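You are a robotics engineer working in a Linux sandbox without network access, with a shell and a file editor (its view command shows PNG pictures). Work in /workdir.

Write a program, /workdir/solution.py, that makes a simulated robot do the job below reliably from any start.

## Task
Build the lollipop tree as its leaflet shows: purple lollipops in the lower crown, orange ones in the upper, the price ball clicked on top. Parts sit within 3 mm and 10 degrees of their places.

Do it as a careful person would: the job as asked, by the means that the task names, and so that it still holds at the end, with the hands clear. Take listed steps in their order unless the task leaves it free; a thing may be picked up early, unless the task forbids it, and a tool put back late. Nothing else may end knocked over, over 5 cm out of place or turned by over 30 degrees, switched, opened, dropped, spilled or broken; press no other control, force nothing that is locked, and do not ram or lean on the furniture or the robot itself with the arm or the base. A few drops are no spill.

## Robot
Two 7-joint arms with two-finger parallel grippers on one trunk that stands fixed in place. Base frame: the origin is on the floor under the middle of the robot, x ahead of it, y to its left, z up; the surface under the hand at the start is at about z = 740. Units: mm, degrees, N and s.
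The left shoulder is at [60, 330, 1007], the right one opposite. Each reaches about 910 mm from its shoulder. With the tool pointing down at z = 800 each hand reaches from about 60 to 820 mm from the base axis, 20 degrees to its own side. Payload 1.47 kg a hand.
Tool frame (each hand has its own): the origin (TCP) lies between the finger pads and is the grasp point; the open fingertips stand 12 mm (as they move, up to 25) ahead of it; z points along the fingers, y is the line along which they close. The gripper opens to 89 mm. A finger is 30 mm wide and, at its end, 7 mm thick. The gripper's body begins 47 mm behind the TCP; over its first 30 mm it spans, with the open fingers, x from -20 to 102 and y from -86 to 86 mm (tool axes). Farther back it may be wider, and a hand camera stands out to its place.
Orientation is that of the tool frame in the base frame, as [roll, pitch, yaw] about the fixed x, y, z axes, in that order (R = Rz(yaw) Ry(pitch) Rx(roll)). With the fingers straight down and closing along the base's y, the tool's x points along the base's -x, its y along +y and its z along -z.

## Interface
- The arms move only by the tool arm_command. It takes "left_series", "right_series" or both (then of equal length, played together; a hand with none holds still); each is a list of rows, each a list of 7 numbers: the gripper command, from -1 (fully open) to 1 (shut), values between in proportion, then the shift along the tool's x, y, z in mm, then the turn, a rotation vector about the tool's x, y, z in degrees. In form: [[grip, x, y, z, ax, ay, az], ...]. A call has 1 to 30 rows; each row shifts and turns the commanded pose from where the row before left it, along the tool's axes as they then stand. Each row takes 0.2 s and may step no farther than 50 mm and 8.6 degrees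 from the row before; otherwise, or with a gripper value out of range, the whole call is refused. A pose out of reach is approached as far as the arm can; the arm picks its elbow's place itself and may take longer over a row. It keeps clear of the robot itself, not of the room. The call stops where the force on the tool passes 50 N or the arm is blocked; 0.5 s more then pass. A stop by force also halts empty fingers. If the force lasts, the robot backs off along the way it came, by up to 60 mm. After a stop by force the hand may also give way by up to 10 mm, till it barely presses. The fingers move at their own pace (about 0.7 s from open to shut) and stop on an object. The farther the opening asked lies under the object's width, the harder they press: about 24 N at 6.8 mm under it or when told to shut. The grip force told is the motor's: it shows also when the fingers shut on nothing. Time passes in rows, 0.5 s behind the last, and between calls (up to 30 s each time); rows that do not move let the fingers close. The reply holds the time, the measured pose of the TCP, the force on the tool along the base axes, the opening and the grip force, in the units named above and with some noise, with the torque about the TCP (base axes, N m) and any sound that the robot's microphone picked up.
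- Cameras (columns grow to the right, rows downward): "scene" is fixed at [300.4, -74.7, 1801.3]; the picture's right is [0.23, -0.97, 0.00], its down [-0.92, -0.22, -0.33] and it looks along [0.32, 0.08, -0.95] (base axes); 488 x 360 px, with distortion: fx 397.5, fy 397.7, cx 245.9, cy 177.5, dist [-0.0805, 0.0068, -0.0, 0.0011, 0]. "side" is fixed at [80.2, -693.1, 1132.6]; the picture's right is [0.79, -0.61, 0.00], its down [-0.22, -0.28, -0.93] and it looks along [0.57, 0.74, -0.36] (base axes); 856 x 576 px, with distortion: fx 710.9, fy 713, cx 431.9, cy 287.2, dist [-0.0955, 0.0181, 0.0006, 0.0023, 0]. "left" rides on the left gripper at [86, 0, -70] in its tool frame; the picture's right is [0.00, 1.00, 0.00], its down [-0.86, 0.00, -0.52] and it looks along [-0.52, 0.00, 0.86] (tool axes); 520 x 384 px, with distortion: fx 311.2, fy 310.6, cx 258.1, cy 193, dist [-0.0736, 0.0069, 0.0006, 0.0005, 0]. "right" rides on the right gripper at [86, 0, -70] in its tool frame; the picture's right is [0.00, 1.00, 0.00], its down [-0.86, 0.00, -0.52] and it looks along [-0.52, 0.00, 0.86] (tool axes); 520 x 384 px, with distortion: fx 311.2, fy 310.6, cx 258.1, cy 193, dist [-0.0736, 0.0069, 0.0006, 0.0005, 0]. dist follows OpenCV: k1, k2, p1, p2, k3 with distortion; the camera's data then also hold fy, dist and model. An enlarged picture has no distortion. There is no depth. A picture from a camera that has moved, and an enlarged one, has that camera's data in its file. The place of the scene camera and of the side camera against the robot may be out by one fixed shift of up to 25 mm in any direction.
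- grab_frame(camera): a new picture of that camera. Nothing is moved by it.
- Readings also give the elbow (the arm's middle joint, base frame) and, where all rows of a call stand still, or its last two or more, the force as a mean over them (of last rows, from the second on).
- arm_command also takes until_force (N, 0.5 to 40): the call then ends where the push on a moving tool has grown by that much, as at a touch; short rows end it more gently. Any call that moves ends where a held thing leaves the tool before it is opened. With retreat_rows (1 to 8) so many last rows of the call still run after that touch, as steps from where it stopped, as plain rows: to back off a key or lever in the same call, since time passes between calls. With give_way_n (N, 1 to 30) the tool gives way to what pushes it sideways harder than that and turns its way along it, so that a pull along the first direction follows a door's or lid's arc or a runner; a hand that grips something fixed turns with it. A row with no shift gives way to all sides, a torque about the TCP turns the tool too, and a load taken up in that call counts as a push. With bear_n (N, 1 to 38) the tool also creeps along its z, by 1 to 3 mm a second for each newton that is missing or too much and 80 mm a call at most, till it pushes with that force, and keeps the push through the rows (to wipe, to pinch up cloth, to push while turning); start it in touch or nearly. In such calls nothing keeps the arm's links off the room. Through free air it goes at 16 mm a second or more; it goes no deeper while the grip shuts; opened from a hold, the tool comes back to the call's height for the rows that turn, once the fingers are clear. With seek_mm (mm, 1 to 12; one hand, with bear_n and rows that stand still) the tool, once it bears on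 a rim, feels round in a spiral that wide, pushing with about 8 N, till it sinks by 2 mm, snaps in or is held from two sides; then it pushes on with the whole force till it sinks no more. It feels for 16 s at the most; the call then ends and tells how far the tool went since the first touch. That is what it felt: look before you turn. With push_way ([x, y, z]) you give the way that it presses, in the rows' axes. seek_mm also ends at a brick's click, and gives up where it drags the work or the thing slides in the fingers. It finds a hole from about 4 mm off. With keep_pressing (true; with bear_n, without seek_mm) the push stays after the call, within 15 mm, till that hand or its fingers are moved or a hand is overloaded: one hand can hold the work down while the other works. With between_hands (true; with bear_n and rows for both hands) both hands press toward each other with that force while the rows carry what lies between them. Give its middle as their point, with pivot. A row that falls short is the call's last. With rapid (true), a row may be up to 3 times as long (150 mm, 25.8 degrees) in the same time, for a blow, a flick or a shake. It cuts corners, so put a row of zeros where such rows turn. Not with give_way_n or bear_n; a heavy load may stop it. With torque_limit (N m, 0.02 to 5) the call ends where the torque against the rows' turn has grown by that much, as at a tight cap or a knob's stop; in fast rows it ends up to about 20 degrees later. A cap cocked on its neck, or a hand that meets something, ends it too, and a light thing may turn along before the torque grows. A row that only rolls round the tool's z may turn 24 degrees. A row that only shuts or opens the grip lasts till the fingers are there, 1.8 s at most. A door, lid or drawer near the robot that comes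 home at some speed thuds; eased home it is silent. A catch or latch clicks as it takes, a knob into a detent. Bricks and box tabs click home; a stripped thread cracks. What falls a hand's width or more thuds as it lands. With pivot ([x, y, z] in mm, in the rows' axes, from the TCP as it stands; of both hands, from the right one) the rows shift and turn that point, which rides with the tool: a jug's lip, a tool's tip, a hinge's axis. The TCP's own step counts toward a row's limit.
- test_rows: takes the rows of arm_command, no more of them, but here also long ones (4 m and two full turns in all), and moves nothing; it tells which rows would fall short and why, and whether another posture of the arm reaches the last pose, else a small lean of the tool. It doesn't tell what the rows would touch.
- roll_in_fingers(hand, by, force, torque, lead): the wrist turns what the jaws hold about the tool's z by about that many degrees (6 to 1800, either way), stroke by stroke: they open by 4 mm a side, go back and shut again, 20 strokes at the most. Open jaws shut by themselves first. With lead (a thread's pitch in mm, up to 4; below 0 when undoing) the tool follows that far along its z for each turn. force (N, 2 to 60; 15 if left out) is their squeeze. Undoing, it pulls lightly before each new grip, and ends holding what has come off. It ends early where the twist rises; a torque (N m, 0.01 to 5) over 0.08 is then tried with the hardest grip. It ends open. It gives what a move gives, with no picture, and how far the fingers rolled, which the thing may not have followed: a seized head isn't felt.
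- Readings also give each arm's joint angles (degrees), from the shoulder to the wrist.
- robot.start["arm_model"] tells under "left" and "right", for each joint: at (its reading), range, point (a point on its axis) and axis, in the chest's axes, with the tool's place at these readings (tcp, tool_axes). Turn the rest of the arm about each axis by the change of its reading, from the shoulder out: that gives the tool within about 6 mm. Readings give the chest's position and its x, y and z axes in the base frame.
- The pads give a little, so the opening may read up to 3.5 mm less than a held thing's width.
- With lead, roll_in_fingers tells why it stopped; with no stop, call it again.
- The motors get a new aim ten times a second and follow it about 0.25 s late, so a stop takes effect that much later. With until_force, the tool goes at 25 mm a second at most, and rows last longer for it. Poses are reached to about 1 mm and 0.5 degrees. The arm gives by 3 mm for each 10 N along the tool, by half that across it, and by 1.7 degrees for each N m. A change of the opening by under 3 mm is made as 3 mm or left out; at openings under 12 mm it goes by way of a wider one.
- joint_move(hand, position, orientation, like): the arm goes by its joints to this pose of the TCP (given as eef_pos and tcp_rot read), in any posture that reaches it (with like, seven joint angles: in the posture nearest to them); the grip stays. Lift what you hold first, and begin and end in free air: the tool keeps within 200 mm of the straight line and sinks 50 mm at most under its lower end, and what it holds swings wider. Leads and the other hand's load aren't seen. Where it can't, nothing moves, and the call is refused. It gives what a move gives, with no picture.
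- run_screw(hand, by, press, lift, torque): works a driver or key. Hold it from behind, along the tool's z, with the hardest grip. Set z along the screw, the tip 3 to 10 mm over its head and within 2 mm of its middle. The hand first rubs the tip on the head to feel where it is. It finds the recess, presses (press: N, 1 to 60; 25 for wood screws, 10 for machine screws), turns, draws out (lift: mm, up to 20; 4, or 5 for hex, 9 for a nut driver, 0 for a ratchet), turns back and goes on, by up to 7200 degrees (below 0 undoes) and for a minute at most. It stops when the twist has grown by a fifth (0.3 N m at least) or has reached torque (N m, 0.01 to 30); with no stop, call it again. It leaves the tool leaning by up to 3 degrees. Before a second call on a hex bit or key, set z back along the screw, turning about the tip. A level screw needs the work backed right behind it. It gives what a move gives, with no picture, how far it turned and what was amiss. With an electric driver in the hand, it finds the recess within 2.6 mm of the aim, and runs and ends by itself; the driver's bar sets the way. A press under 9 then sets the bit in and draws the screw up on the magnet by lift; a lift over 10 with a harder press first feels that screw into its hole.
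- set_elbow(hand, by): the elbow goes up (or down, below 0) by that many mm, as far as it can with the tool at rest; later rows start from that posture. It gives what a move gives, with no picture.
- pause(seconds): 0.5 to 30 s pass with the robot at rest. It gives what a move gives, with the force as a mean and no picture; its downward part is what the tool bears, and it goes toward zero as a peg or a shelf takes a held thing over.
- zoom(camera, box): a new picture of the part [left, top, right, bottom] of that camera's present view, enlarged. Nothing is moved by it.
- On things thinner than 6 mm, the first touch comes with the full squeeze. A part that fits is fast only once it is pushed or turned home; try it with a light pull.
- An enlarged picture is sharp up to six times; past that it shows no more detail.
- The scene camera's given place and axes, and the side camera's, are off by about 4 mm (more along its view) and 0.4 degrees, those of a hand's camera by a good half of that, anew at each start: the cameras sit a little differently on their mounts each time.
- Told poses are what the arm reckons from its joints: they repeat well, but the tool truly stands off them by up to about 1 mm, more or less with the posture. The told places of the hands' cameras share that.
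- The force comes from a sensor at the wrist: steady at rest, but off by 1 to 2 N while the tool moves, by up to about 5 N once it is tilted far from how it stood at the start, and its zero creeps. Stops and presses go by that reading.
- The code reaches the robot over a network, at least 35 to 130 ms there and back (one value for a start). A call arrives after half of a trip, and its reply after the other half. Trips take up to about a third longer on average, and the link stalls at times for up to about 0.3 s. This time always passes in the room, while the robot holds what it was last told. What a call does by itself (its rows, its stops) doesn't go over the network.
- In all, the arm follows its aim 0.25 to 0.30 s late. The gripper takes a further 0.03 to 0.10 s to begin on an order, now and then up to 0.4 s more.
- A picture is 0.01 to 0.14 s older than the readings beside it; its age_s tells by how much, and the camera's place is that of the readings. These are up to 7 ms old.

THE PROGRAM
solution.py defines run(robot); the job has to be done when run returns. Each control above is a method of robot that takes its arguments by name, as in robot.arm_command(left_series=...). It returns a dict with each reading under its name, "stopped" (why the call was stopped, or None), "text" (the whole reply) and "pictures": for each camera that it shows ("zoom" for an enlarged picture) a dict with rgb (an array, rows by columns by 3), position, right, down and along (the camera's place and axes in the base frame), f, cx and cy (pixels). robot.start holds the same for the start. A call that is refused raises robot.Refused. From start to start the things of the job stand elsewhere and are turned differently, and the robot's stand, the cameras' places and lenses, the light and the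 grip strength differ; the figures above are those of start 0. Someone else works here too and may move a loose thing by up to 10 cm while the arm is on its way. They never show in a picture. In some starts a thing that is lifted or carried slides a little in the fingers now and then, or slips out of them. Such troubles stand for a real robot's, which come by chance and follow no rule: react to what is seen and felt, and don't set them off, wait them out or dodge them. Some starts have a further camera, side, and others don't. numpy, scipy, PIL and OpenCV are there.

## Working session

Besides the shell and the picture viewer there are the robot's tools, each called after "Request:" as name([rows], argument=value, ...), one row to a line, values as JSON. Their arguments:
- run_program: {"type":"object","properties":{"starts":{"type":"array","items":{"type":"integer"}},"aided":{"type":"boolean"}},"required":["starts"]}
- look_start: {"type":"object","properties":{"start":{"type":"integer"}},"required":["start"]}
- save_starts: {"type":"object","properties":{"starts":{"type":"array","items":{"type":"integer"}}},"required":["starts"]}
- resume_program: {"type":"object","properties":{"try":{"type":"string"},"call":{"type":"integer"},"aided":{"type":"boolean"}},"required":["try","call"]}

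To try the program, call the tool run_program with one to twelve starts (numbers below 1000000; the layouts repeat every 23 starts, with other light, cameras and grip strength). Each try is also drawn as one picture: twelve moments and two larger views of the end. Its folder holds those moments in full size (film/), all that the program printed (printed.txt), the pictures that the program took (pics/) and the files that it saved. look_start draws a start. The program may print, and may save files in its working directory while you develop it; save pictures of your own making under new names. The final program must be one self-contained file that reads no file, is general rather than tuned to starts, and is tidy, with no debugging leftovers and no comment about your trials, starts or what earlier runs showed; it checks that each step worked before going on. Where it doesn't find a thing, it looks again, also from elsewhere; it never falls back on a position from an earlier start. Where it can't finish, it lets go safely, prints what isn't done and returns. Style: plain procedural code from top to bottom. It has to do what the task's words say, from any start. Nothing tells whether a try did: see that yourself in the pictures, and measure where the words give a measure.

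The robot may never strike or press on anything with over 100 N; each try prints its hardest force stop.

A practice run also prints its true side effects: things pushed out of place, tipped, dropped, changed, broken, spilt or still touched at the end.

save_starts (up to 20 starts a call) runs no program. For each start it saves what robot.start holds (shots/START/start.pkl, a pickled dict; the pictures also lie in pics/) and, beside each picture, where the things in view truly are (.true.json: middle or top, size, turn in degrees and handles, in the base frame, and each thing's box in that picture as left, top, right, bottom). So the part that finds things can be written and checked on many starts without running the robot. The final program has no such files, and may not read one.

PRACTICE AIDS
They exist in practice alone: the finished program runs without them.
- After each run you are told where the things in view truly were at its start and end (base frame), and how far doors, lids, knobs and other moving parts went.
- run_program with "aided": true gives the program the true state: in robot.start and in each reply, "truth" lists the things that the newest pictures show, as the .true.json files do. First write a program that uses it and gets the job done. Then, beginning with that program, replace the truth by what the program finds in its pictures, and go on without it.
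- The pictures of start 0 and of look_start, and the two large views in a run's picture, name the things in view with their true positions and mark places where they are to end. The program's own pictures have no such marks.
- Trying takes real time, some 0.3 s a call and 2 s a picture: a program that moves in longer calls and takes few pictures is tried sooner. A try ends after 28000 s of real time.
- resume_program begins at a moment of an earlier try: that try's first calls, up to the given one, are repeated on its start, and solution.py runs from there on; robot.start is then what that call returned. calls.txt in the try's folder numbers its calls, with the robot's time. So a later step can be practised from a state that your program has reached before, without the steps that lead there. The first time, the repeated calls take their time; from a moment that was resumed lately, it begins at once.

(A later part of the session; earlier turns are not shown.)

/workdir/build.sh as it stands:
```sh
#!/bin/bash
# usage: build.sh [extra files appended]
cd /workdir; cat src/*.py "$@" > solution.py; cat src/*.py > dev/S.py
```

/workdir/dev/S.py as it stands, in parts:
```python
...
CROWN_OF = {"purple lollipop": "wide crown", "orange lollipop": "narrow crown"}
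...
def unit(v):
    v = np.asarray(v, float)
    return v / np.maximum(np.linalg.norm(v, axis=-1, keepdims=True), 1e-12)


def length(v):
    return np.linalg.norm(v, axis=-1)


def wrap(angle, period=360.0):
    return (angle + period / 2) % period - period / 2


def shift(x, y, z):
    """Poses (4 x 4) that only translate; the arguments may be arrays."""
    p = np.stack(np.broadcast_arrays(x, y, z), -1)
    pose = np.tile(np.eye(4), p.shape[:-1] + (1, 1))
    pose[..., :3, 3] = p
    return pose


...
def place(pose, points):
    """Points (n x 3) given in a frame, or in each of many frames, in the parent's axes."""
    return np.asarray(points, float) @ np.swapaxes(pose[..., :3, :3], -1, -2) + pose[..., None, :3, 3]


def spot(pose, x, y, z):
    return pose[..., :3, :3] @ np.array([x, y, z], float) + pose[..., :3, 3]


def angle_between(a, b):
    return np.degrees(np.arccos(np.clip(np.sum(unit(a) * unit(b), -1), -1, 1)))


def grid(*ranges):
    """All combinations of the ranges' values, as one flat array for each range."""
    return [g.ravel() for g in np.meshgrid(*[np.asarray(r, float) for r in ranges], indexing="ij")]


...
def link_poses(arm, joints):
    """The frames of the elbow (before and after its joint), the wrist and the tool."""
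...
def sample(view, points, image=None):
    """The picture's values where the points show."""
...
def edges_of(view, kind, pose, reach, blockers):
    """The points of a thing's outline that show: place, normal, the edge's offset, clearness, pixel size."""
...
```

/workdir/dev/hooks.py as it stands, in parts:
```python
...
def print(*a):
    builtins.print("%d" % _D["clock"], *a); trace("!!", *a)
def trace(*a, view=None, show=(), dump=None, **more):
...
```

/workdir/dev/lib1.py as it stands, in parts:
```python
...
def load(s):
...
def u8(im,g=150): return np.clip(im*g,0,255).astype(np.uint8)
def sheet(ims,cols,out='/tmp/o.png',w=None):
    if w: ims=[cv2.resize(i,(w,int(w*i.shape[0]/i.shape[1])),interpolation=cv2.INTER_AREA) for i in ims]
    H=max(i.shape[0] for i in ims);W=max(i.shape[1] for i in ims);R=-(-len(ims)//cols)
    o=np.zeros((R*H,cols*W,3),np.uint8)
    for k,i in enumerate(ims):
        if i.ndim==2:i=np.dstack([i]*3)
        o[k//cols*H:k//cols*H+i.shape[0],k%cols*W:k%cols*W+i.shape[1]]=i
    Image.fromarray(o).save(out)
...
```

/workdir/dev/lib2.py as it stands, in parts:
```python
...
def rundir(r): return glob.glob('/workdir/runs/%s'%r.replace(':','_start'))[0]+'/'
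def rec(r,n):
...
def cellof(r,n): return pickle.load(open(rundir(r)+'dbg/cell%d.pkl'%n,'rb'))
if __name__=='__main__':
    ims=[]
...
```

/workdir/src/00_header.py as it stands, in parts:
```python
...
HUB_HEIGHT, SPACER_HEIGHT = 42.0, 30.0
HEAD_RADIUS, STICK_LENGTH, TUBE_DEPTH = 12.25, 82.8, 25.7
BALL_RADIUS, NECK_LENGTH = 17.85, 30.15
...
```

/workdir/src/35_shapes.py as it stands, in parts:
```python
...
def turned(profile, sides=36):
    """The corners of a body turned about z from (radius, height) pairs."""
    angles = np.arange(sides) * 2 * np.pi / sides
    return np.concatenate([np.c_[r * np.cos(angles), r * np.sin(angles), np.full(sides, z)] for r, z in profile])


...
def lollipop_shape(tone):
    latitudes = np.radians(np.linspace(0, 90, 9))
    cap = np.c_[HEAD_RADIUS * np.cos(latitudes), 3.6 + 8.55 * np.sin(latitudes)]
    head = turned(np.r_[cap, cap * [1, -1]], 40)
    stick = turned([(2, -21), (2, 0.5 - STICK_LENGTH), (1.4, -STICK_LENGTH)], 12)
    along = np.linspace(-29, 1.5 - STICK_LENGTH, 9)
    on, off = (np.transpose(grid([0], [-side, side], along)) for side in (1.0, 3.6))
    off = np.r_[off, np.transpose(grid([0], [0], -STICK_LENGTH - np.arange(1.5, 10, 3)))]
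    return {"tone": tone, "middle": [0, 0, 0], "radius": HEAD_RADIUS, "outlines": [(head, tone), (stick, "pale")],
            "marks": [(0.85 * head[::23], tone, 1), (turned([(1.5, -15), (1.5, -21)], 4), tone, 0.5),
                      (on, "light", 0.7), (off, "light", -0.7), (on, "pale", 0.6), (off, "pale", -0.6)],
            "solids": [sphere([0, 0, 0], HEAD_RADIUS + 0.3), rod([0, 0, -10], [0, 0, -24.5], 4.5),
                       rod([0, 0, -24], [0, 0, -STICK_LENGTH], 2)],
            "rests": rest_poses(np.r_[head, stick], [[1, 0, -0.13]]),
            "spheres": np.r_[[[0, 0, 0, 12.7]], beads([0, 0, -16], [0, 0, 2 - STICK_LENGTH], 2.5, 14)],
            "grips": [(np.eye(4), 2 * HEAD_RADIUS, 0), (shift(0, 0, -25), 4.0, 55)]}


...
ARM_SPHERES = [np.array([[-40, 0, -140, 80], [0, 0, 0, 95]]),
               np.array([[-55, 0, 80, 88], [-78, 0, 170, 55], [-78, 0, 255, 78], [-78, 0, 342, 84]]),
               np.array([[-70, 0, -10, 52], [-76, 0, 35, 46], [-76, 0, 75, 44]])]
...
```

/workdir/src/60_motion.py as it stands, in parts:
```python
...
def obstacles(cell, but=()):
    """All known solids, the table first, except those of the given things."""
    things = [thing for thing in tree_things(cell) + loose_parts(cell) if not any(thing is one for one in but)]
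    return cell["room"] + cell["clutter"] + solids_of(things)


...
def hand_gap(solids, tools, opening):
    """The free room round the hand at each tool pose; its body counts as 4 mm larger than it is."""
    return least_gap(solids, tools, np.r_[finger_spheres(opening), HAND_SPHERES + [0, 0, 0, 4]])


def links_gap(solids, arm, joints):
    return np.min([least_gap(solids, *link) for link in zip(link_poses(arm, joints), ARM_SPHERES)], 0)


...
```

```bash
cd /workdir; git init -q 2>/dev/null; printf 'runs\nshots\nstart0\n__pycache__\n' > .gitignore; git add -A >/dev/null 2>&1; git commit -qm "ctx4 a" 2>&1 | tail -1; cat > dev/one.py <<'E'
import sys,re
# one line per plan
a=int(sys.argv[2]) if len(sys.argv)>2 else 0; b=int(sys.argv[3]) if len(sys.argv)>3 else 1e9
out=''
for l in open('/workdir/runs/%s/trace.txt'%sys.argv[1].replace(':','_start')):
    t,r=l.rstrip().split(' ',1);c=int(t.split('/')[0])
    if not a<=c<=b: continue
    w=r.split()
    if w[0] in('PLAN','NOPLAN'): out+='\n'+t+' '+w[1][:3]+(' NOPLAN' if w[0]!='PLAN' else '')
    elif w[0]=='pick': out+=' '+re.sub(r' sk-?0| roll-?0| o\[.*\]| at| w24/36','',r[5:]).replace('  ',' ')
    elif w[0]=='hold' and float(w[1])<.55: out+=' h'+w[1][1:]+w[-1]
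    elif w[0]=='confirm' and float(w[-5])<.7: out+=' cf'+w[-5][1:]+w[-1]
    elif w[0]=='seat' and w[1]!='seen': out+=' S'
    elif w[0]=='seat': out+=' seen%s,%s,%.0fd%s'%(w[2][1:],w[5][:-1],float(w[6]),w[-1] if float(w[2])<.6 else '')
    elif w[0]=='miss': out+='.'
    elif w[0]=='out': out+=' out%.1f'%float(w[1])
    elif w[0]=='lay': out+=' LAID'
    elif w[0]=='TRUTH': out+=' T'+w[-1][:-1]
    elif w[0]=='REFUSED': out+=' REF'
    elif w[0]=='!!': out+=' !%d %s!'%(c,' '.join(w[1:])[-32:])
    elif w[0]=='<': out+=' <'+' '.join(w[2:])[:60]+'>'
print(out)
E
for s in 0 1 2 3; do python3 dev/one.py 012:$s | cut -c1-330; done
```

```text
bash: line 71: git: command not found

72/74 wid l c1.2 [649 484] w30/42 a-36 S.. out0.4 seen.89,0.4,0d T-0.0
121/106 spa l c1.3 [646 277] w25/37 a-36 S.. out-2.8 seen.97,0.3,0d T0.0
162/135 nar l c1.4 [412 48] w12/24 a4 S.. out0.0 seen.98,0.5,0d T0.0
201/163 pri r c4.9 [ 777 -143] w35/47 a75 sk30 roll2 S REF.. <snap> out0.4 seen.00,0.6,0d T0.1
246/195 pur l c3.9 [699 152] a-82 S.. out0.1 seen.00,0.9,3d T-0.6
288/225 pur l c1.9 [354 410] a-68 S REF.. out1.4 seen.97,0.6,4d T-0.2
322/253 pur l c2.3 [756 362] a-67 S.. out1.1 seen.00,2.9,4d r PRESSING c2.4 [583 -46] a-30 seen.99,-0.6,4d T-0.7
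390/296 pur r c2.2 [ 428 -341] a-68 S.. out1.2 seen.77,-0.1,4d T-0.6
424/323 pur r c1.9 [ 641 -377] a-68 S S..... S... out2.3 seen.00,1.9,3d T-1.1
485/387 ora r c2.0 [ 678 -132] a-68 S.. out0.7 seen.96,-0.9,4d T-1.3
519/415 ora l c1.9 [476 282] a-68 S.. out1.7 seen.00,1.5,4d T-1.5
558/445 ora l c2.0 [ 407 -142] a-75 S.. out2.3 seen.99,-0.7,3d T-0.4
593/473 ora r c10.6 [595 -79] w24/30 a90 S h.24#210 !619  to lay the orange lollipop down! !619  to lay the orange lollipop down! !619  to lay the orange lollipop down! !619  to lay the orange lollipop down! !619  to lay the orange lollipop down! !619  to lay the orange lollipop down! !619  to lay the orange lollipop down! !652 

71/65 wid l c1.3 [687 138] w30/42 a-48 S.. h.53#11 h.51#12 out-0.3 seen.88,0.1,0d T-0.0
120/98 spa l c1.4 [550 421] w25/37 a-48 S.. out1.3 seen.97,-0.1,0d T0.0
165/127 nar l c1.4 [ 363 -127] w12/24 a4 S.. out-0.8 seen.96,-0.2,0d T0.0
201/154 pri l c0.3 [ 444 -109] w35/47 a-8 S.. <snap> out-0.1 seen.99,-0.3,0d T0.1
236/181 pur l c2.3 [444 -50] a-75 S S.. out0.1 seen.97,-1.0,3d T-0.8
271/211 pur r c1.5 [ 731 -161] a-68 S..... out-7.1 S.... out-5.5 S.... out-5.5 S S.... out28.9 S S... out28.0 LAID
397/339 pur l c2.4 [380 303] a-68 S... out2.2 seen.95,1.6,4d T-0.6
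441/374 pur l c1.7 [661 116] a-68 S... out1.2 seen.00,4.0,4d r PRESSING c2.4 [ 574 -123] a-30 seen.98,0.5,4d T-0.3
512/421 pur l c6.2 [408 127] w24/30 a52 sk20 roll3 S.. h.43#230 h.43#231 out-1.5 seen.92,-1.1,6d T0.5
552/450 pur l c8.0 [753 303] w24/30 a-82 roll12 S REF REF REF REF REF !572 the left arm finds no clear way! S REF <stopped (left hand): the arm was blocked (forearm on somethi> !580 ded pose is now the measured one! S.. h.54#246. h.51#251 out-0.9 seen.88,-0.4,4d T0.0
597/485 ora l c2.2 [407 168] a-75 S.. out1.4 seen.96,-0.8,4d T-1.0
630/512 ora r c1.7 [ 659 -206] a-68 S.. out3.4 S S.. out3.4 S S.. out3.3 S S... out28.6 S.. out28.6 LAID
742/604 ora r c1.6 [ 507 -466] a-68 S... out3.5 S S.. out3.6 S S.. out3.2 S S.. out3.2 S S.. out28.7 LAID
853/694 ora r c1.4 [ 622 -293] a-67 S.. out3.7 S S.. out3.8 S S.. out3.4 S S.. out28.8 S.. out28.7 LAID
958/777 ora l c1.3 [653 143] a-68 S.. out1.3 seen.72,-0.9,4d T-1.0
998/806 ora l c1.5 [481 139] a-67 S.. out-0.7 seen.94,-0.7,4d T0.1
1032/834 ora r c1.5 [ 665 -242] a-68 S... out0.6 seen.93,-0.2,3d T-0.0
1075/867 ora l c7.9 [500 350] a75 sk-40 roll3 S... out24.0 S. h.23#501 h.23#502. h.30#506 h.32#507. h.53#511 h.51#512 out24.3 S. h.26#519 h.29#520. h.40#524 h.37#525. out-6.3 S. h.25#536 h.26#537. h.27#543 h.24#544. h.40#550 h.36#551 out-3.2 seen.70,-1.7,4d T0.4 !1163 left: []!

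56/56 wid l c1.5 [672 219] w30/42 a-48 S.. out0.6 seen.88,0.4,0d T-0.0
101/85 spa l c1.4 [432 336] w25/37 a-48 S REF S.. out67.3 S.. out68.8 S.. out72.3 S REF..... S.. out73.8 S S..... S.. out73.8 LAID
263/223 spa l c1.4 [ 270 -240] w25/37 a-36 S.. out1.4 seen.99,0.3,0d T-0.1
301/251 nar !319 rown can't be gripped as planned!
319/259 nar !336 rown can't be gripped as planned!
336/265 nar !353 rown can't be gripped as planned!
353/271 nar !370 rown can't be gripped as planned!
370/277 nar !387 rown can't be gripped as planned!
387/283 nar !403 rown can't be gripped as planned!
403/289 nar !421 rown can't be gripped as planned! !427 ge lollipop', 'orange lollipop']!

72/76 wid l c1.2 [391 426] w30/42 a48 S.. out0.8 seen.82,0.2,0d T0.0
122/108 spa l c1.3 [883 479] w25/37 a-36 S.. out0.8 seen.93,0.3,0d T0.0
162/136 nar l c1.7 [748 140] w12/24 a-8 S.. out0.7 seen.97,0.4,0d T0.0
205/166 pri r c1.4 [ 849 -132] w35/47 a60 S REF.. out1.8 seen.99,1.6,0d T1.1
246/197 pur r c1.7 [492  6] a-67 S.. out0.8 seen.99,-0.1,4d T-0.6
281/225 pur l c2.1 [637 572] a-67 S... out2.3 seen.96,2.8,3d l PRESSING c2.4 [673 228] a-30 seen.95,0.5,4d T-0.8
352/271 pur l c1.9 [ 495 -204] a-68 S.. out0.5 seen.86,0.6,4d T-0.2
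386/298 pur l c2.6 [712 423] a-75 S S.. out-4.0 seen.00,-0.0,0d#122 T-23.8 !424  lollipop isn't seen in its seat! seen.02,-0.0,0d#125 seen.04,0.0,5d#128
442/344 pur l c2.2 [718 269] a45 S.. h.53#139 h.50#140 out-1.0 seen.93,-0.8,3d T-0.7
479/374 pur l c2.5 [802 391] a38 S.. out-1.4 seen.81,-0.2,3d T0.2
512/401 ora l c1.8 [465 191] a-68 S.. out0.1 seen.90,-0.3,3d T-1.1
552/429 ora r c4.5 [679 38] a-90 S.. out-0.4 seen.80,0.8,5d T-1.3
596/459 ora l c2.1 [470 626] a-75 S.. out1.9 seen.95,-0.5,4d T-0.6
632/487 ora l c2.1 [449 -99] a-75 S.. out2.8 seen.00,3.3,4d l PRESSING c2.1 [593 115] a0 roll-1 seen.82,0.1,4d T-0.1
694/526 ora l c2.2 [682 348] a-68 S.. out2.5 seen.93,-0.3,4d T-0.4 !736 left: []!
```

```bash
cd /workdir && mkdir -p old && cp -r src old/src_a; cat > dev/t23.py <<'E'
from lib2 import *
for r in sys.argv[1:]:
    line=''
    for l in open(rundir(r)+'trace.txt'):
        w=l.split()
        if w[1]=='pick': line+='\n%s %s %s'%(w[0],w[2],[x for x in w if x[0]=='a' and x!='at'][0])
        if w[1]=='hold':
            d=pickle.load(open(rundir(r)+'dbg/%s.pkl'%w[-1][1:],'rb'));k,p=d['show'][0]
            if k not in CROWN_OF: continue
            ray=unit(p[:3,3]-d['views'][0]['camera'][:3,3])
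            T=[t for t in d['truth'] if t['name']=='lollipop'];m=spot(p,0,0,-35.4)
            t=min(T,key=lambda t:length(t['centre']-m)) if T else None
            if line.split('\n')[-1].count('/')<6: line+=' %s%.1f/%.1f'%(k[0],(p[:3,3]-d['prior'][:3,3])@ray,(m-t['centre'])@ray if t else 99)
    print(r,'\n'.join(x for x in line.split('\n') if x.count('/')>1))
    c=pickle.load(open(glob.glob(rundir(r)+'dbg/cell*.pkl')[0],'rb'));print([a['mount'][:3,3] for a in c['arms'].values()])
E
cd dev; python3 t23.py 012:0 012:1 012:3
```

```text
012:0 257/200 l a-82 p-2.7/-2.0 p1.0/-1.9 p-1.1/-1.8 p-0.1/1.1
294/229 l a-68 p-2.4/-2.6 p0.4/-2.6 p-0.1/-2.6 p-1.3/-1.7
329/257 l a-67 p-2.3/-2.7 p-0.7/-2.9 p0.5/-2.8 p-0.7/-2.3
377/284 r a-30 p1.7/-3.3
395/299 r a-68 p-2.9/-1.4 p-0.4/-2.6 p-0.1/-2.4 p-0.7/-1.6
431/328 r a-68 p-2.9/-1.4 p-2.4/-2.3 p0.1/-3.1 p-0.9/-3.3 p1.1/-2.6
492/391 r a-68 o-2.8/-2.7 o-0.9/-2.7 o0.2/-2.5 o-0.9/-2.4
529/421 l a-68 o-2.3/-2.8 o1.2/-2.7 o-1.3/-2.9 o-1.1/-2.8
565/449 l a-75 o-2.5/-2.2 o1.4/-2.7 o-1.8/-2.1 o-2.2/-2.6
602/478 r a90 o0.4/1.4 o-2.4/-8.9 o-3.6/-11.8
[array([-1.7 ,  0.87, -1.2 ]), array([-0.28,  0.  ,  3.5 ])]
012:1 241/185 l a-75 p-1.6/0.4 p1.0/-1.5 p-0.9/-2.2 p0.1/-1.7 p-2.2/1.7
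282/216 r a-68 p-2.9/-1.7 p-0.8/-2.6 p-1.1/-2.4 p1.1/-2.7 p-0.6/-2.6
412/346 l a-68 p-1.3/-2.7 p-1.1/-2.8 p-0.1/-2.6 p-0.0/-3.7 p-1.2/-2.4
449/378 l a-68 p-0.0/-2.2 p-0.7/-2.4 p0.1/-2.9 p-0.3/-3.2 p-0.6/-2.5
499/409 r a-30 p1.5/-2.6
526/426 l a52 p0.6/0.6 p-0.6/-0.2 p-0.2/-0.7 p-0.8/-0.9 p-0.1/-0.2
556/453 l a-82 p-1.5/-2.2 p-0.7/-2.0 p-0.5/-2.6 p0.0/-2.7 p0.5/-2.2
603/488 l a-75 o-1.7/-2.4 o0.2/-1.5 o0.0/-1.4 o-2.2/-2.1
639/517 r a-68 o-2.5/-1.5 o-0.8/-2.1 o0.2/-2.5 o-0.9/-2.3 o1.1/-2.8
748/607 r a-68 o-1.8/-1.5 o-0.6/-2.8 o-0.2/-3.1 o0.0/-2.5 o-1.0/-1.9
859/697 r a-67 o-2.9/-1.3 o0.0/-2.4 o-0.0/-2.3 o-1.1/-1.7 o0.4/-2.5
970/782 l a-68 o-0.1/-3.2 o-0.5/-2.5 o0.1/-3.3 o-0.8/-1.8
1004/810 l a-67 o-1.0/-3.1 o0.1/-3.7 o-0.5/-3.6 o-0.6/-2.6
1044/839 r a-68 o-1.4/-0.9 o-0.8/-3.1 o0.1/-2.5 o0.2/-2.6 o-1.2/-2.4
1088/872 l a75 o-1.2/-0.5 o-0.4/-1.7 o-0.0/-1.2 o-0.1/-1.0 o-0.2/-1.6
[array([-0.16,  1.41, -0.93]), array([-0.08, -0.61,  4.65])]
012:3 252/201 r a-67 p-3.3/-2.8 p0.3/-2.8 p-0.4/-2.8 p-0.8/-2.3
295/232 l a-67 p-2.8/-2.1 p0.3/-2.5 p-0.2/-2.7 p-0.2/-3.4 p-0.8/-2.5
340/260 l a-30 p0.2/-3.9
358/275 l a-68 p-2.2/-2.2 p0.0/-2.3 p-0.6/-2.0 p-0.8/-1.9
393/302 l a-75 p-2.3/0.3 p-3.3/-0.4 p-1.1/-0.9 p0.4/-0.8 p-0.1/-0.6
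452/349 l a45 p-1.9/-0.1 p-0.5/-1.6 p2.0/0.5 p-1.3/-1.1 p0.5/-16.7
484/377 l a38 p-2.1/-0.8 p-0.1/-1.4 p0.6/-1.4 p-0.1/13.2
519/404 l a-68 o-1.8/-1.7 o0.7/-2.1 o-1.4/-2.7 o-0.6/-1.6
565/435 r a-90 o-2.6/-1.4 o0.0/-1.7 o-0.5/-2.3 o0.2/3.0
606/464 l a-75 o-2.1/-2.1 o0.0/-2.7 o-0.8/-3.3 o-0.8/-1.9
637/491 l a-75 o-2.1/-2.4 o-0.8/-3.0 o0.0/-2.5 o-0.8/-2.0
682/515 l a0 o-0.1/1.4
701/530 l a-68 o-1.9/-2.7 o-0.3/-2.6 o0.1/-2.5 o-1.3/-2.1
[array([-0.73,  2.13,  0.66]), array([ 1.12,  0.03, -0.6 ])]
```

```bash
cd /workdir/dev && cat > t24.py <<'E'
from lib2 import *
def holds(r,lab='hold'):
    for l in open(rundir(r)+'trace.txt'):
        w=l.split()
        if w[1]==lab: yield int(w[-1][1:]),float(w[2])
def truth_of(d,p):
    T=[t for t in d['truth'] if t['name']=='lollipop'];m=spot(p,0,0,-35.4)
    return np.array(min(T,key=lambda t:length(t['centre']-m))['centre'])-m
if __name__=='__main__':
  A=[]
  for r in sys.argv[1:]:
    for n,s in list(holds(r))[:90]:
        if s<.75: continue
        d=rec(r,n);k,p=d['show'][0];v=d['views'][0]
        if k not in CROWN_OF: continue
        eye=v['camera'][:3,3];ray=unit(p[:3,3]-eye);e=truth_of(d,p)@ray
        if abs(e)>5: continue
        p=shift(*e*ray)@p
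        P,N,o,c,px=edges_of(v,k,p,1.0,());z=place(inv(p),P)[:,2];m=(z>-13)&(c>.3)&(abs(o)<1)
        if m.sum()<20: continue
        ang=angle_between(ray,-p[:3,2])
        A+=[(ang,zz,oo,k[0]=='p') for zz,oo in zip(z[m],o[m])]
  A=np.array(A)
  for lo,hi in((0,35),(35,180)):
    for pu in (1,0):
      B=A[(A[:,0]>=lo)&(A[:,0]<hi)&(A[:,3]==pu)]
      print(lo,pu,' '.join('%d:%.2f(%d)'%(z,np.median(B[abs(B[:,1]-z)<1,2]),(abs(B[:,1]-z)<1).sum()) for z in range(-12,13,2) if (abs(B[:,1]-z)<1).sum()>5))
E
python3 t24.py 012:0 012:1 012:3; grep -E "^(28[0-9]|29[0-9]|30[0-9])/" ../runs/012_start1/trace.txt | cut -c1-100 | head -32
```

```text
0 1 -6:0.26(751) -4:0.37(304) -2:0.18(14) 0:-0.05(9) 2:-0.04(15) 4:0.40(21) 6:0.29(1270) 8:-0.09(8)
0 0 -6:0.24(458) -4:0.33(163) 6:0.27(699) 8:-0.44(6)
35 1 -12:0.15(11) -10:0.14(35) -8:0.17(22) -6:0.20(60) -4:0.21(7) 0:0.04(7) 2:-0.04(10) 6:0.19(42) 8:0.18(69) 10:0.09(42) 12:0.09(47)
35 0 -8:0.31(14) -6:0.19(22) 6:0.08(18) 8:0.16(25) 10:0.18(18)
282/216 confirm purple lollipop 0.97 [1.2 2.0 0.0] #73
282/216 pick r c1.5 at [ 731 -161] w24/36 a-68 sk-0 o[ 8. 17.] roll-0
292/222 hold 0.90 [1.6 0.2 -2.5] 0.26 #74
292/222 seat 0.34 [55.7 51.5 -6.5 71.8 -62.7 73.9 81.0]
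297/226 hold 0.92 [0.5 0.3 -0.6] 0.32 #75
297/227  anchor right wide crown 0.76 [-1.2 0.4 -0.0] 0.19 #76
297/228  anchor left wide crown 0.71 [-1.4 -1.0 0.1] 0.88 #77
297/228  sight 0.90 [0.1 0.1 0.2] 0.02 0.02 #78
297/228  miss [-2.0 0.4 30.0] 30.10
299/230 hold 0.84 [0.6 0.2 -0.9] 4.99 #79
299/231  anchor right wide crown 0.70 [-1.5 0.2 0.0] 0.33 #80
299/232  anchor left wide crown 0.00 [0.0 0.0 0.0] 0.00 #81
299/232  anchor left narrow crown 0.00 [0.0 0.0 0.0] 0.00 #82
299/232  anchor left stand 0.02 [-0.1 -0.1 -0.0] 0.00 #83
299/232  sight 0.91 [0.4 -0.1 -0.0] 0.36 0.36 #84
299/232  miss [-7.1 0.7 1.5] 7.27
301/234 hold 0.97 [-0.6 -0.0 1.0] 4.96 #85
301/235  anchor right wide crown 0.80 [-1.3 0.5 0.0] 0.19 #86
301/236  anchor left wide crown 0.69 [-1.4 -1.1 0.1] 0.88 #87
301/236  sight 0.98 [0.0 0.0 -0.1] 0.05 0.05 #88
301/236  miss [7.9 -0.8 -0.4] 7.93
302/238 hold 0.85 [-0.5 0.2 -1.3] 5.09 #89
302/239  anchor right wide crown 0.70 [-1.7 0.2 0.0] 0.40 #90
302/240  anchor left wide crown 0.00 [0.0 0.0 0.0] 0.00 #91
302/240  anchor left narrow crown 0.00 [0.0 0.0 0.0] 0.00 #92
302/240  anchor left stand 0.00 [-0.0 -0.0 -0.0] 0.00 #93
302/240  sight 0.88 [-0.0 0.3 -0.1] 0.22 0.23 #94
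302/240  miss [-7.0 0.3 0.9] 7.11
304/242 hold 0.93 [1.2 -0.1 -0.1] 0.38 #95
304/243  anchor right wide crown 0.80 [-1.5 0.2 0.1] 0.26 #96
304/244  anchor left wide crown 0.68 [-1.3 -1.1 0.1] 0.90 #97
304/244  sight 0.90 [0.0 -0.1 -0.0] 0.07 0.07 #98
```

```bash
cd /workdir && sed -i 's/12.25, 82.8, 25.7/12.5, 82.8, 25.7/' src/00_header.py && sed -i 's/3.6 + 8.55 \* np.sin/3.6 + 8.6 * np.sin/' src/35_shapes.py; grep -E "^(4[01][0-9]|42[0-4])/" runs/012_start3/trace.txt | grep -v anchor | cut -c1-100; grep -E "^(59[3-9]|6[01][0-9])/" runs/012_start0/trace.txt | head -8 | cut -c1-110; cd dev; python3 lib2.py 012:1 79 499 501 012:0 208 209 012:3 112 116 119
```

```text
403/308 hold 0.86 [1.5 -0.1 -1.7] 0.76 #108
403/308 seat 1.56 [-34.1 71.0 34.7 61.0 33.2 114.0 -159.0]
408/311 hold 0.72 [2.3 0.4 -2.3] 15.05 #109
408/311 seat 3.78 [-48.3 53.9 39.1 93.2 39.7 87.7 -159.0]
410/313 hold 0.66 [0.5 -0.5 -1.0] 0.65 #110
410/315  sight 0.69 [-0.9 0.1 -0.4] 0.55 0.07 #114
410/315  miss [1.3 0.9 29.3] 29.34
413/317 hold 0.66 [-0.2 0.1 0.3] 1.01 #115
413/319  sight 0.72 [0.4 0.6 -0.5] 0.58 0.58 #118
413/319  miss [1.0 -0.2 0.0] 1.03
420/321  pushed [0.3 -0.6 -4.0] [-3.9 0.5 6.5]
421/323 hold 0.67 [-0.2 0.4 -0.3] 1.19 #119
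421/323  out -3.95
424/327  seat seen 0.00 [-0.0 0.0 -0.0] 0.01 #122
424/329  TRUTH [660.0 208.0 805.0] 39 off [28.5 -57.4 -23.8]
424/329 !! the purple lollipop isn't seen in its seat
593/470  anchor left narrow crown 0.74 [0.4 0.2 0.0] 0.17 #205
593/471  anchor right narrow crown 0.86 [-0.4 1.6 0.2] 0.42 #206
593/471  seat seen 0.99 [-0.0 0.2 -0.7] 2.96 #207
593/473  TRUTH [606.0 75.0 883.0] 23 off [-2.8 0.5 -0.4]
593/473 PLAN orange lollipop r c8.0 at [595 -80] w24/30 a82 sk-20 o[-8. 19.] roll8
602/478 confirm orange lollipop 0.99 [0.6 1.1 0.0] #208
602/478 pick r c10.6 at [595 -79] w24/30 a90 sk-0 o[-0. 19.] roll-0
614/484 hold 0.97 [-0.3 -0.4 0.2] 0.61 #209
```

```bash
cd /workdir/dev; python3 lib2.py 012:1 79 501 012:0 208 209 210 012:3 108 109 115 119
```

```text
(no output)
```

View /tmp/o.png

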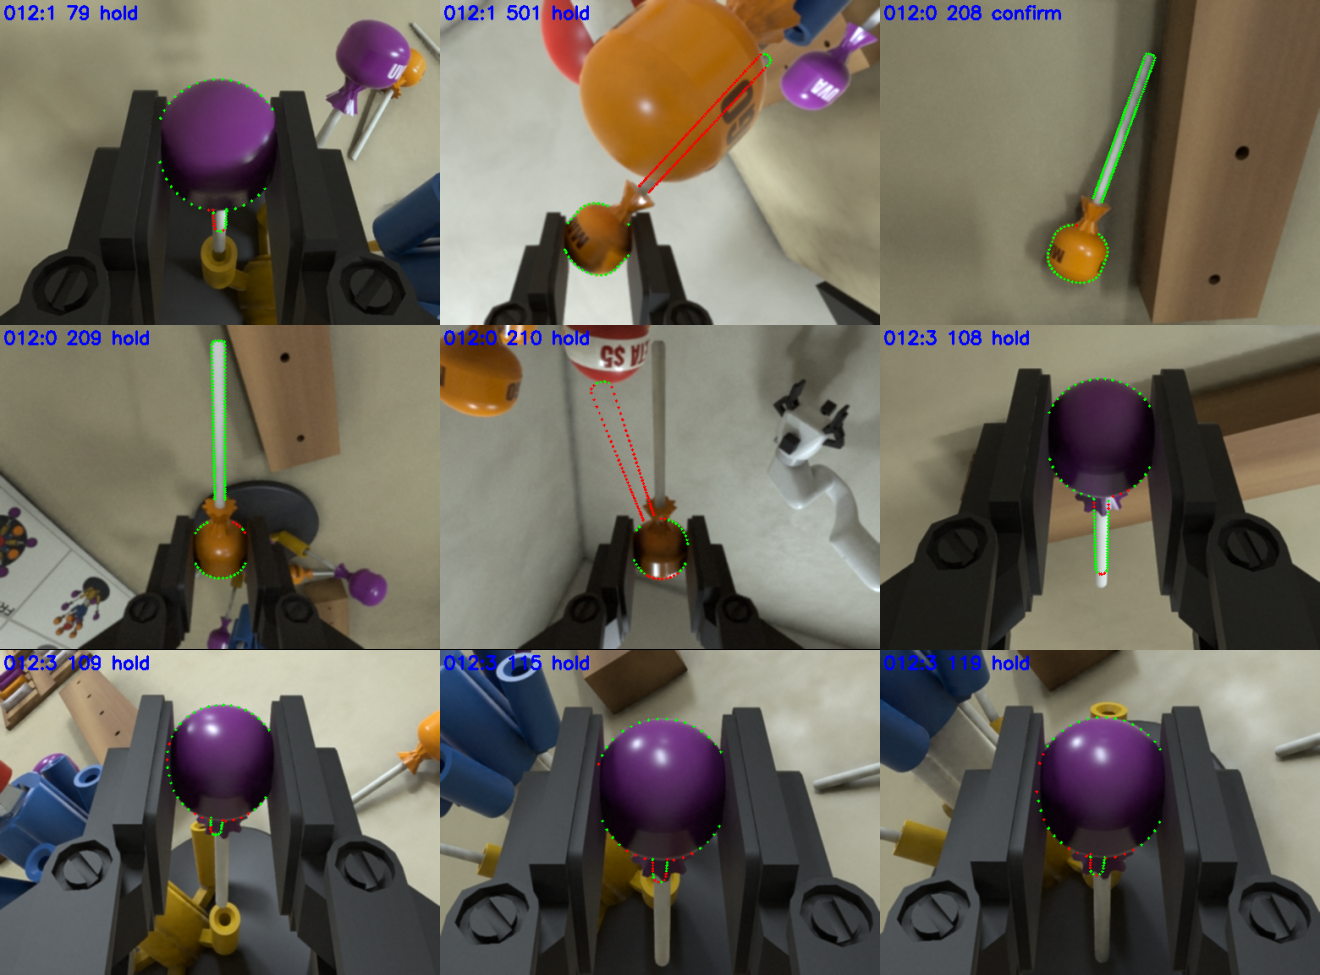

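```bash
cd /workdir; awk -F/ '$1>=110 && $1<=175' runs/012_start2/trace.txt | grep -v anchor| cut -c1-90 | head -24; grep -h REFUSED runs/012_start*/trace.txt | cut -c1-130; awk -F/ '$1>=566 && $1<=581' runs/012_start1/trace.txt | grep seat | cut -c1-90
```

```text
115/94 hold 0.92 [0.5 0.0 0.1] 0.11 #16
115/94 seat 0.62 [49.0 44.3 -7.4 62.7 -35.4 99.6 123.0]
115/94 REFUSED left [-30.0 25.6 11.1 107.1 20.9 88.9 -152.1] [49.0 44.3 -7.4 62.7 -35.4 99
123/97 hold 0.92 [3.2 0.4 5.3] 2.82 #17
123/97 seat 0.18 [52.4 39.2 -11.9 70.5 -32.8 92.3 120.0]
124/99 hold 0.91 [-0.2 -0.1 -0.3] 0.16 #18
124/101  sight 0.87 [0.1 -0.1 0.1] 0.05 0.10 #21
124/101  miss [0.1 -0.4 28.8] 28.79
126/103 hold 0.89 [-0.2 0.3 0.0] 0.37 #22
126/105  sight 0.90 [0.1 -0.0 -0.2] 0.08 0.10 #25
126/105  miss [0.6 0.6 -0.5] 0.98
132/107  pushed [0.3 -1.5 67.5] [0.5 0.2 -1.2]
132/108 hold 0.91 [0.0 -0.1 0.3] 0.25 #26
132/108  out 67.35
135/109 seat 0.16 [52.5 39.2 -12.0 70.5 -33.0 92.4 120.0]
135/110 hold 0.92 [0.1 0.2 -0.1] 0.21 #27
135/112  sight 0.91 [0.0 0.0 0.0] 0.12 0.10 #30
135/112  miss [-0.2 1.1 29.0] 28.98
137/114 hold 0.92 [0.3 -0.2 -0.1] 0.44 #31
137/116  sight 0.92 [-0.0 0.1 -0.1] 0.09 0.09 #34
137/116  miss [-0.2 0.2 0.4] 0.52
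143/118  pushed [0.4 -1.5 69.0] [0.1 1.7 -1.9]
143/119 hold 0.90 [0.0 0.1 0.2] 0.15 #35
143/119  out 68.85
226/176 REFUSED right [9.0 50.2 6.3 61.7 0.0 57.6 -35.4] [2.5 49.9 10.1 57.3 30.4 82.4 30.0]
304/235 REFUSED left [-19.8 -21.7 -2.4 154.7 12.4 51.2 64.2] [0.9 33.2 1.4 111.5 107.3 64.1 -111.0]
568/459 REFUSED left [-5.5 50.8 5.3 58.9 8.2 67.7 6.5] [-27.2 23.3 42.5 102.8 62.4 61.7 93.0]
568/459 REFUSED left [-5.5 50.8 5.3 58.9 8.2 67.7 6.5] [-23.7 34.9 33.4 99.0 59.8 62.8 84.0]
568/459 REFUSED left [-5.5 50.8 5.3 58.9 8.2 67.7 6.5] [-49.2 14.7 62.8 103.7 60.7 67.3 102.0]
572/460 REFUSED left [-6.8 32.1 5.5 55.7 8.7 89.4 9.7] [-67.4 32.5 105.6 139.4 121.2 25.1 162.0]
572/460 REFUSED left [-6.8 32.1 5.5 55.7 8.7 89.4 9.7] [-32.9 18.6 48.8 95.4 62.2 72.5 96.0]
577/461 REFUSED left [10.3 -7.1 -4.6 118.5 65.3 86.5 92.9] [85.1 -52.0 -54.5 160.2 115.9 16.6 162.0]
115/94 REFUSED left [-30.0 25.6 11.1 107.1 20.9 88.9 -152.1] [49.0 44.3 -7.4 62.7 -35.4 99.6 123.0]
157/133 REFUSED left [66.2 33.3 -39.3 43.6 -24.0 134.0 109.1] [7.6 44.8 6.0 60.4 34.3 100.6 -123.0]
227/178 REFUSED right [12.9 55.4 -0.5 58.7 8.7 40.7 -17.4] [16.0 50.3 17.5 62.9 51.8 63.6 81.0]
568/459 seat 3.01 [-14.4 22.8 45.5 135.5 127.0 50.3 156.0]
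572/460 seat 3.64 [29.9 15.8 0.2 137.3 130.5 61.8 165.0]
580/462 seat 3.64 [29.9 15.8 0.2 137.3 130.5 61.8 165.0]
```

```bash
cd /workdir; ./build.sh; sed -n 459,465p runs/012_start1/calls.txt; ls runs/012_start1/film; cd dev; python3 - <<'E'
from lib2 import *
c=cellof('012:1',450);a=c['arms']['left']
J=np.linspace([10.3,-7.1,-4.6,118.5,65.3,86.5,92.9],[29.9,15.8,0.2,137.3,130.5,61.8,165],6)
L=link_poses(a,J)
print(c['bounds']);print(links_gap(obstacles(c),a,J),hand_gap(obstacles(c),L[3],25))
print([l[-1,:3,3] for l in L], place(L[1][-1],ARM_SPHERES[1][:,:3]), L[3][-1,:3,2])
print([ (s[0][:3,3],s[1]) for s in c['clutter']])
E
python3 lib2.py 012:2 25 26 35 23 24
```

```text
459 568.4 s zoom
460 572.7 s joint_move
461 577.4 s joint_move
462 580.3 s joint_move
463 582.3 s joint_move
464 582.3 s zoom
465 582.6 s zoom
00_0s.png
01_35s.png
02_83s.png
03_128s.png
04_181s.png
05_259s.png
06_413s.png
07_580s.png
08_717s.png
09_839s.png
10_1039s.png
11_1164s.png
(np.float64(348.0), np.float64(999.0), np.float64(-847.0), np.float64(542.0))
[45. 45. 45. 45. 45. 45.] [45. 45. 45. 45. 45. 45.]
[array([ 173.05,  264.8 , 1274.64]), array([ 173.05,  264.8 , 1274.64]), array([ 366.77,  152.24, 1004.26]), array([460.35, -61.69, 894.02])] [[ 246.79  222.02 1228.18]
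 [ 299.73  191.26 1158.33]
 [ 332.97  171.91 1082.53]
 [ 366.99  152.11 1004.94]] [ 0.29 -0.94 -0.16]
[(array([ 577.5, -617.5,  755. ]), array([100.5,  76.5,  15. ])), (array([ 541.23, -285.44,  755.97]), array([130.,  25.,  16.])), (array([540.92, 204.54, 755.98]), array([130.,  25.,  16.])), (array([ 570., -787.,  755.]), array([45., 30., 15.])), (array([ 669., -358.,  755.]), array([27., 27., 15.])), (array([ 720. , -560.5,  755. ]), array([40.5, 30. , 15. ]))]
```

View /tmp/o.png

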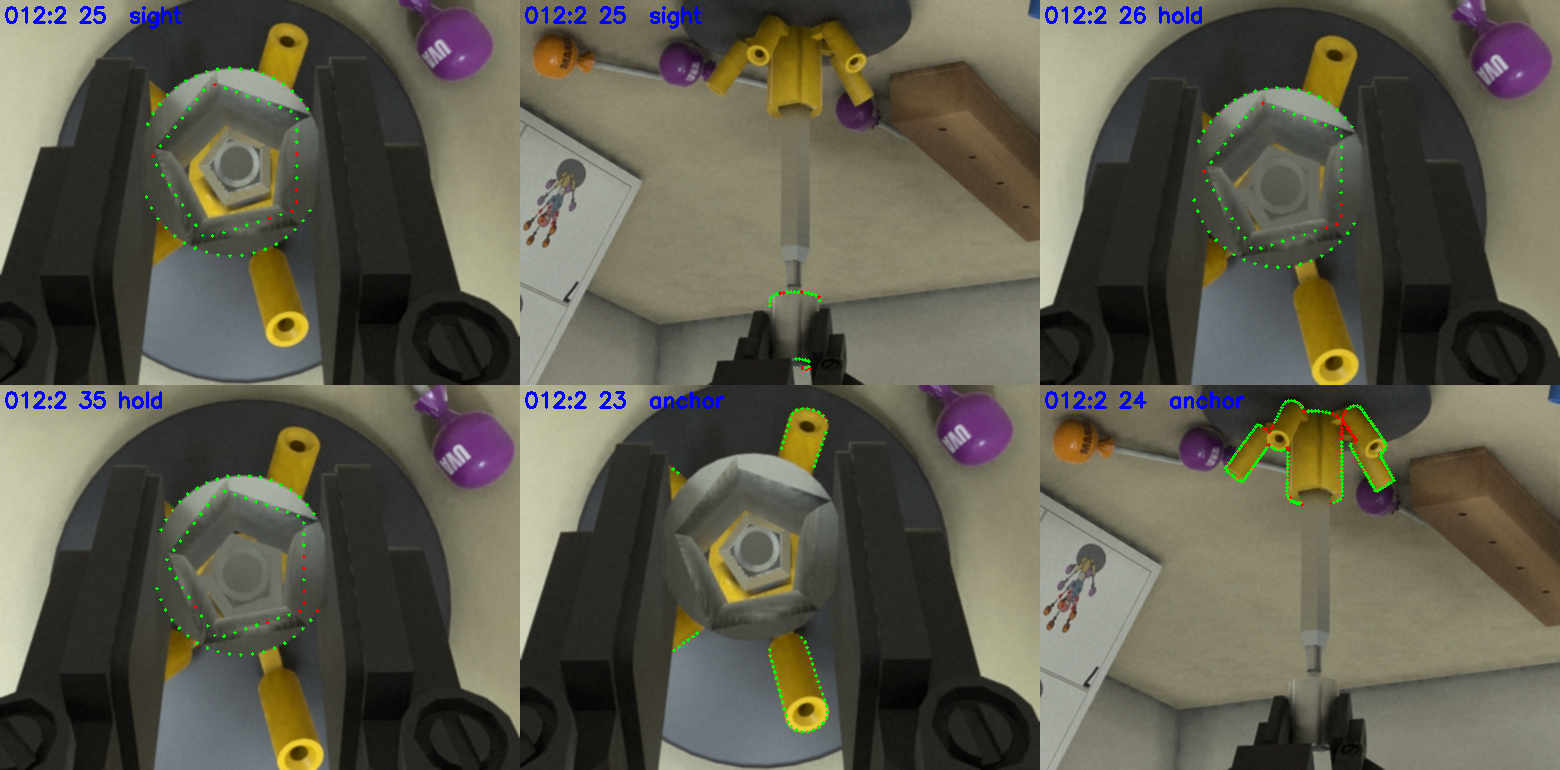

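```bash
cd /workdir/dev; python3 - <<'E'
from lib2 import *
for r,t in(('012:0',-172),('012:1',-90),('012:2',-90),('012:3',-90)):
    f=sorted(glob.glob(rundir(r)+'dbg/cell*.pkl'),key=lambda f:int(f.split('cell')[-1][:-4]))[0]
    p=pickle.load(open(f,'rb'))['stand']['pose'];print(r,wrap(np.degrees(np.arctan2(p[1,0],p[0,0]))-t-36,72),p[:3,3])
ims=[np.array(Image.open('../runs/012_start1/film/07_580s.png').convert('RGB'))]
for r,n in(('012:2',16),('012:2',22)):
    d=rec(r,n);v=d['views'][0];p=d['show'][0][1]
    g=np.transpose(grid(np.arange(-14,14,.07),np.arange(-14,14,.07),[30])).reshape(400,400,3)
    im=sample(v,place(p,g.reshape(-1,3)).reshape(g.shape));im=u8(im/np.percentile(im[100:300,100:300],95),200)
    for q in turned([(10.9,0)],5): cv2.circle(im,(int(200+q[1]/.07),int(200+q[0]/.07)),2,(255,0,0),-1)
    ims.append(im)
sheet(ims,3)
E
```

```text
012:0 0.14462242703109496 [598.46  36.31 740.  ]
012:1 -0.08008907149775268 [575.77 -39.96 740.  ]
012:2 -0.030006809320411776 [575.3  59.6 740. ]
012:3 -0.2098668205815386 [625.44 160.85 740.  ]
```

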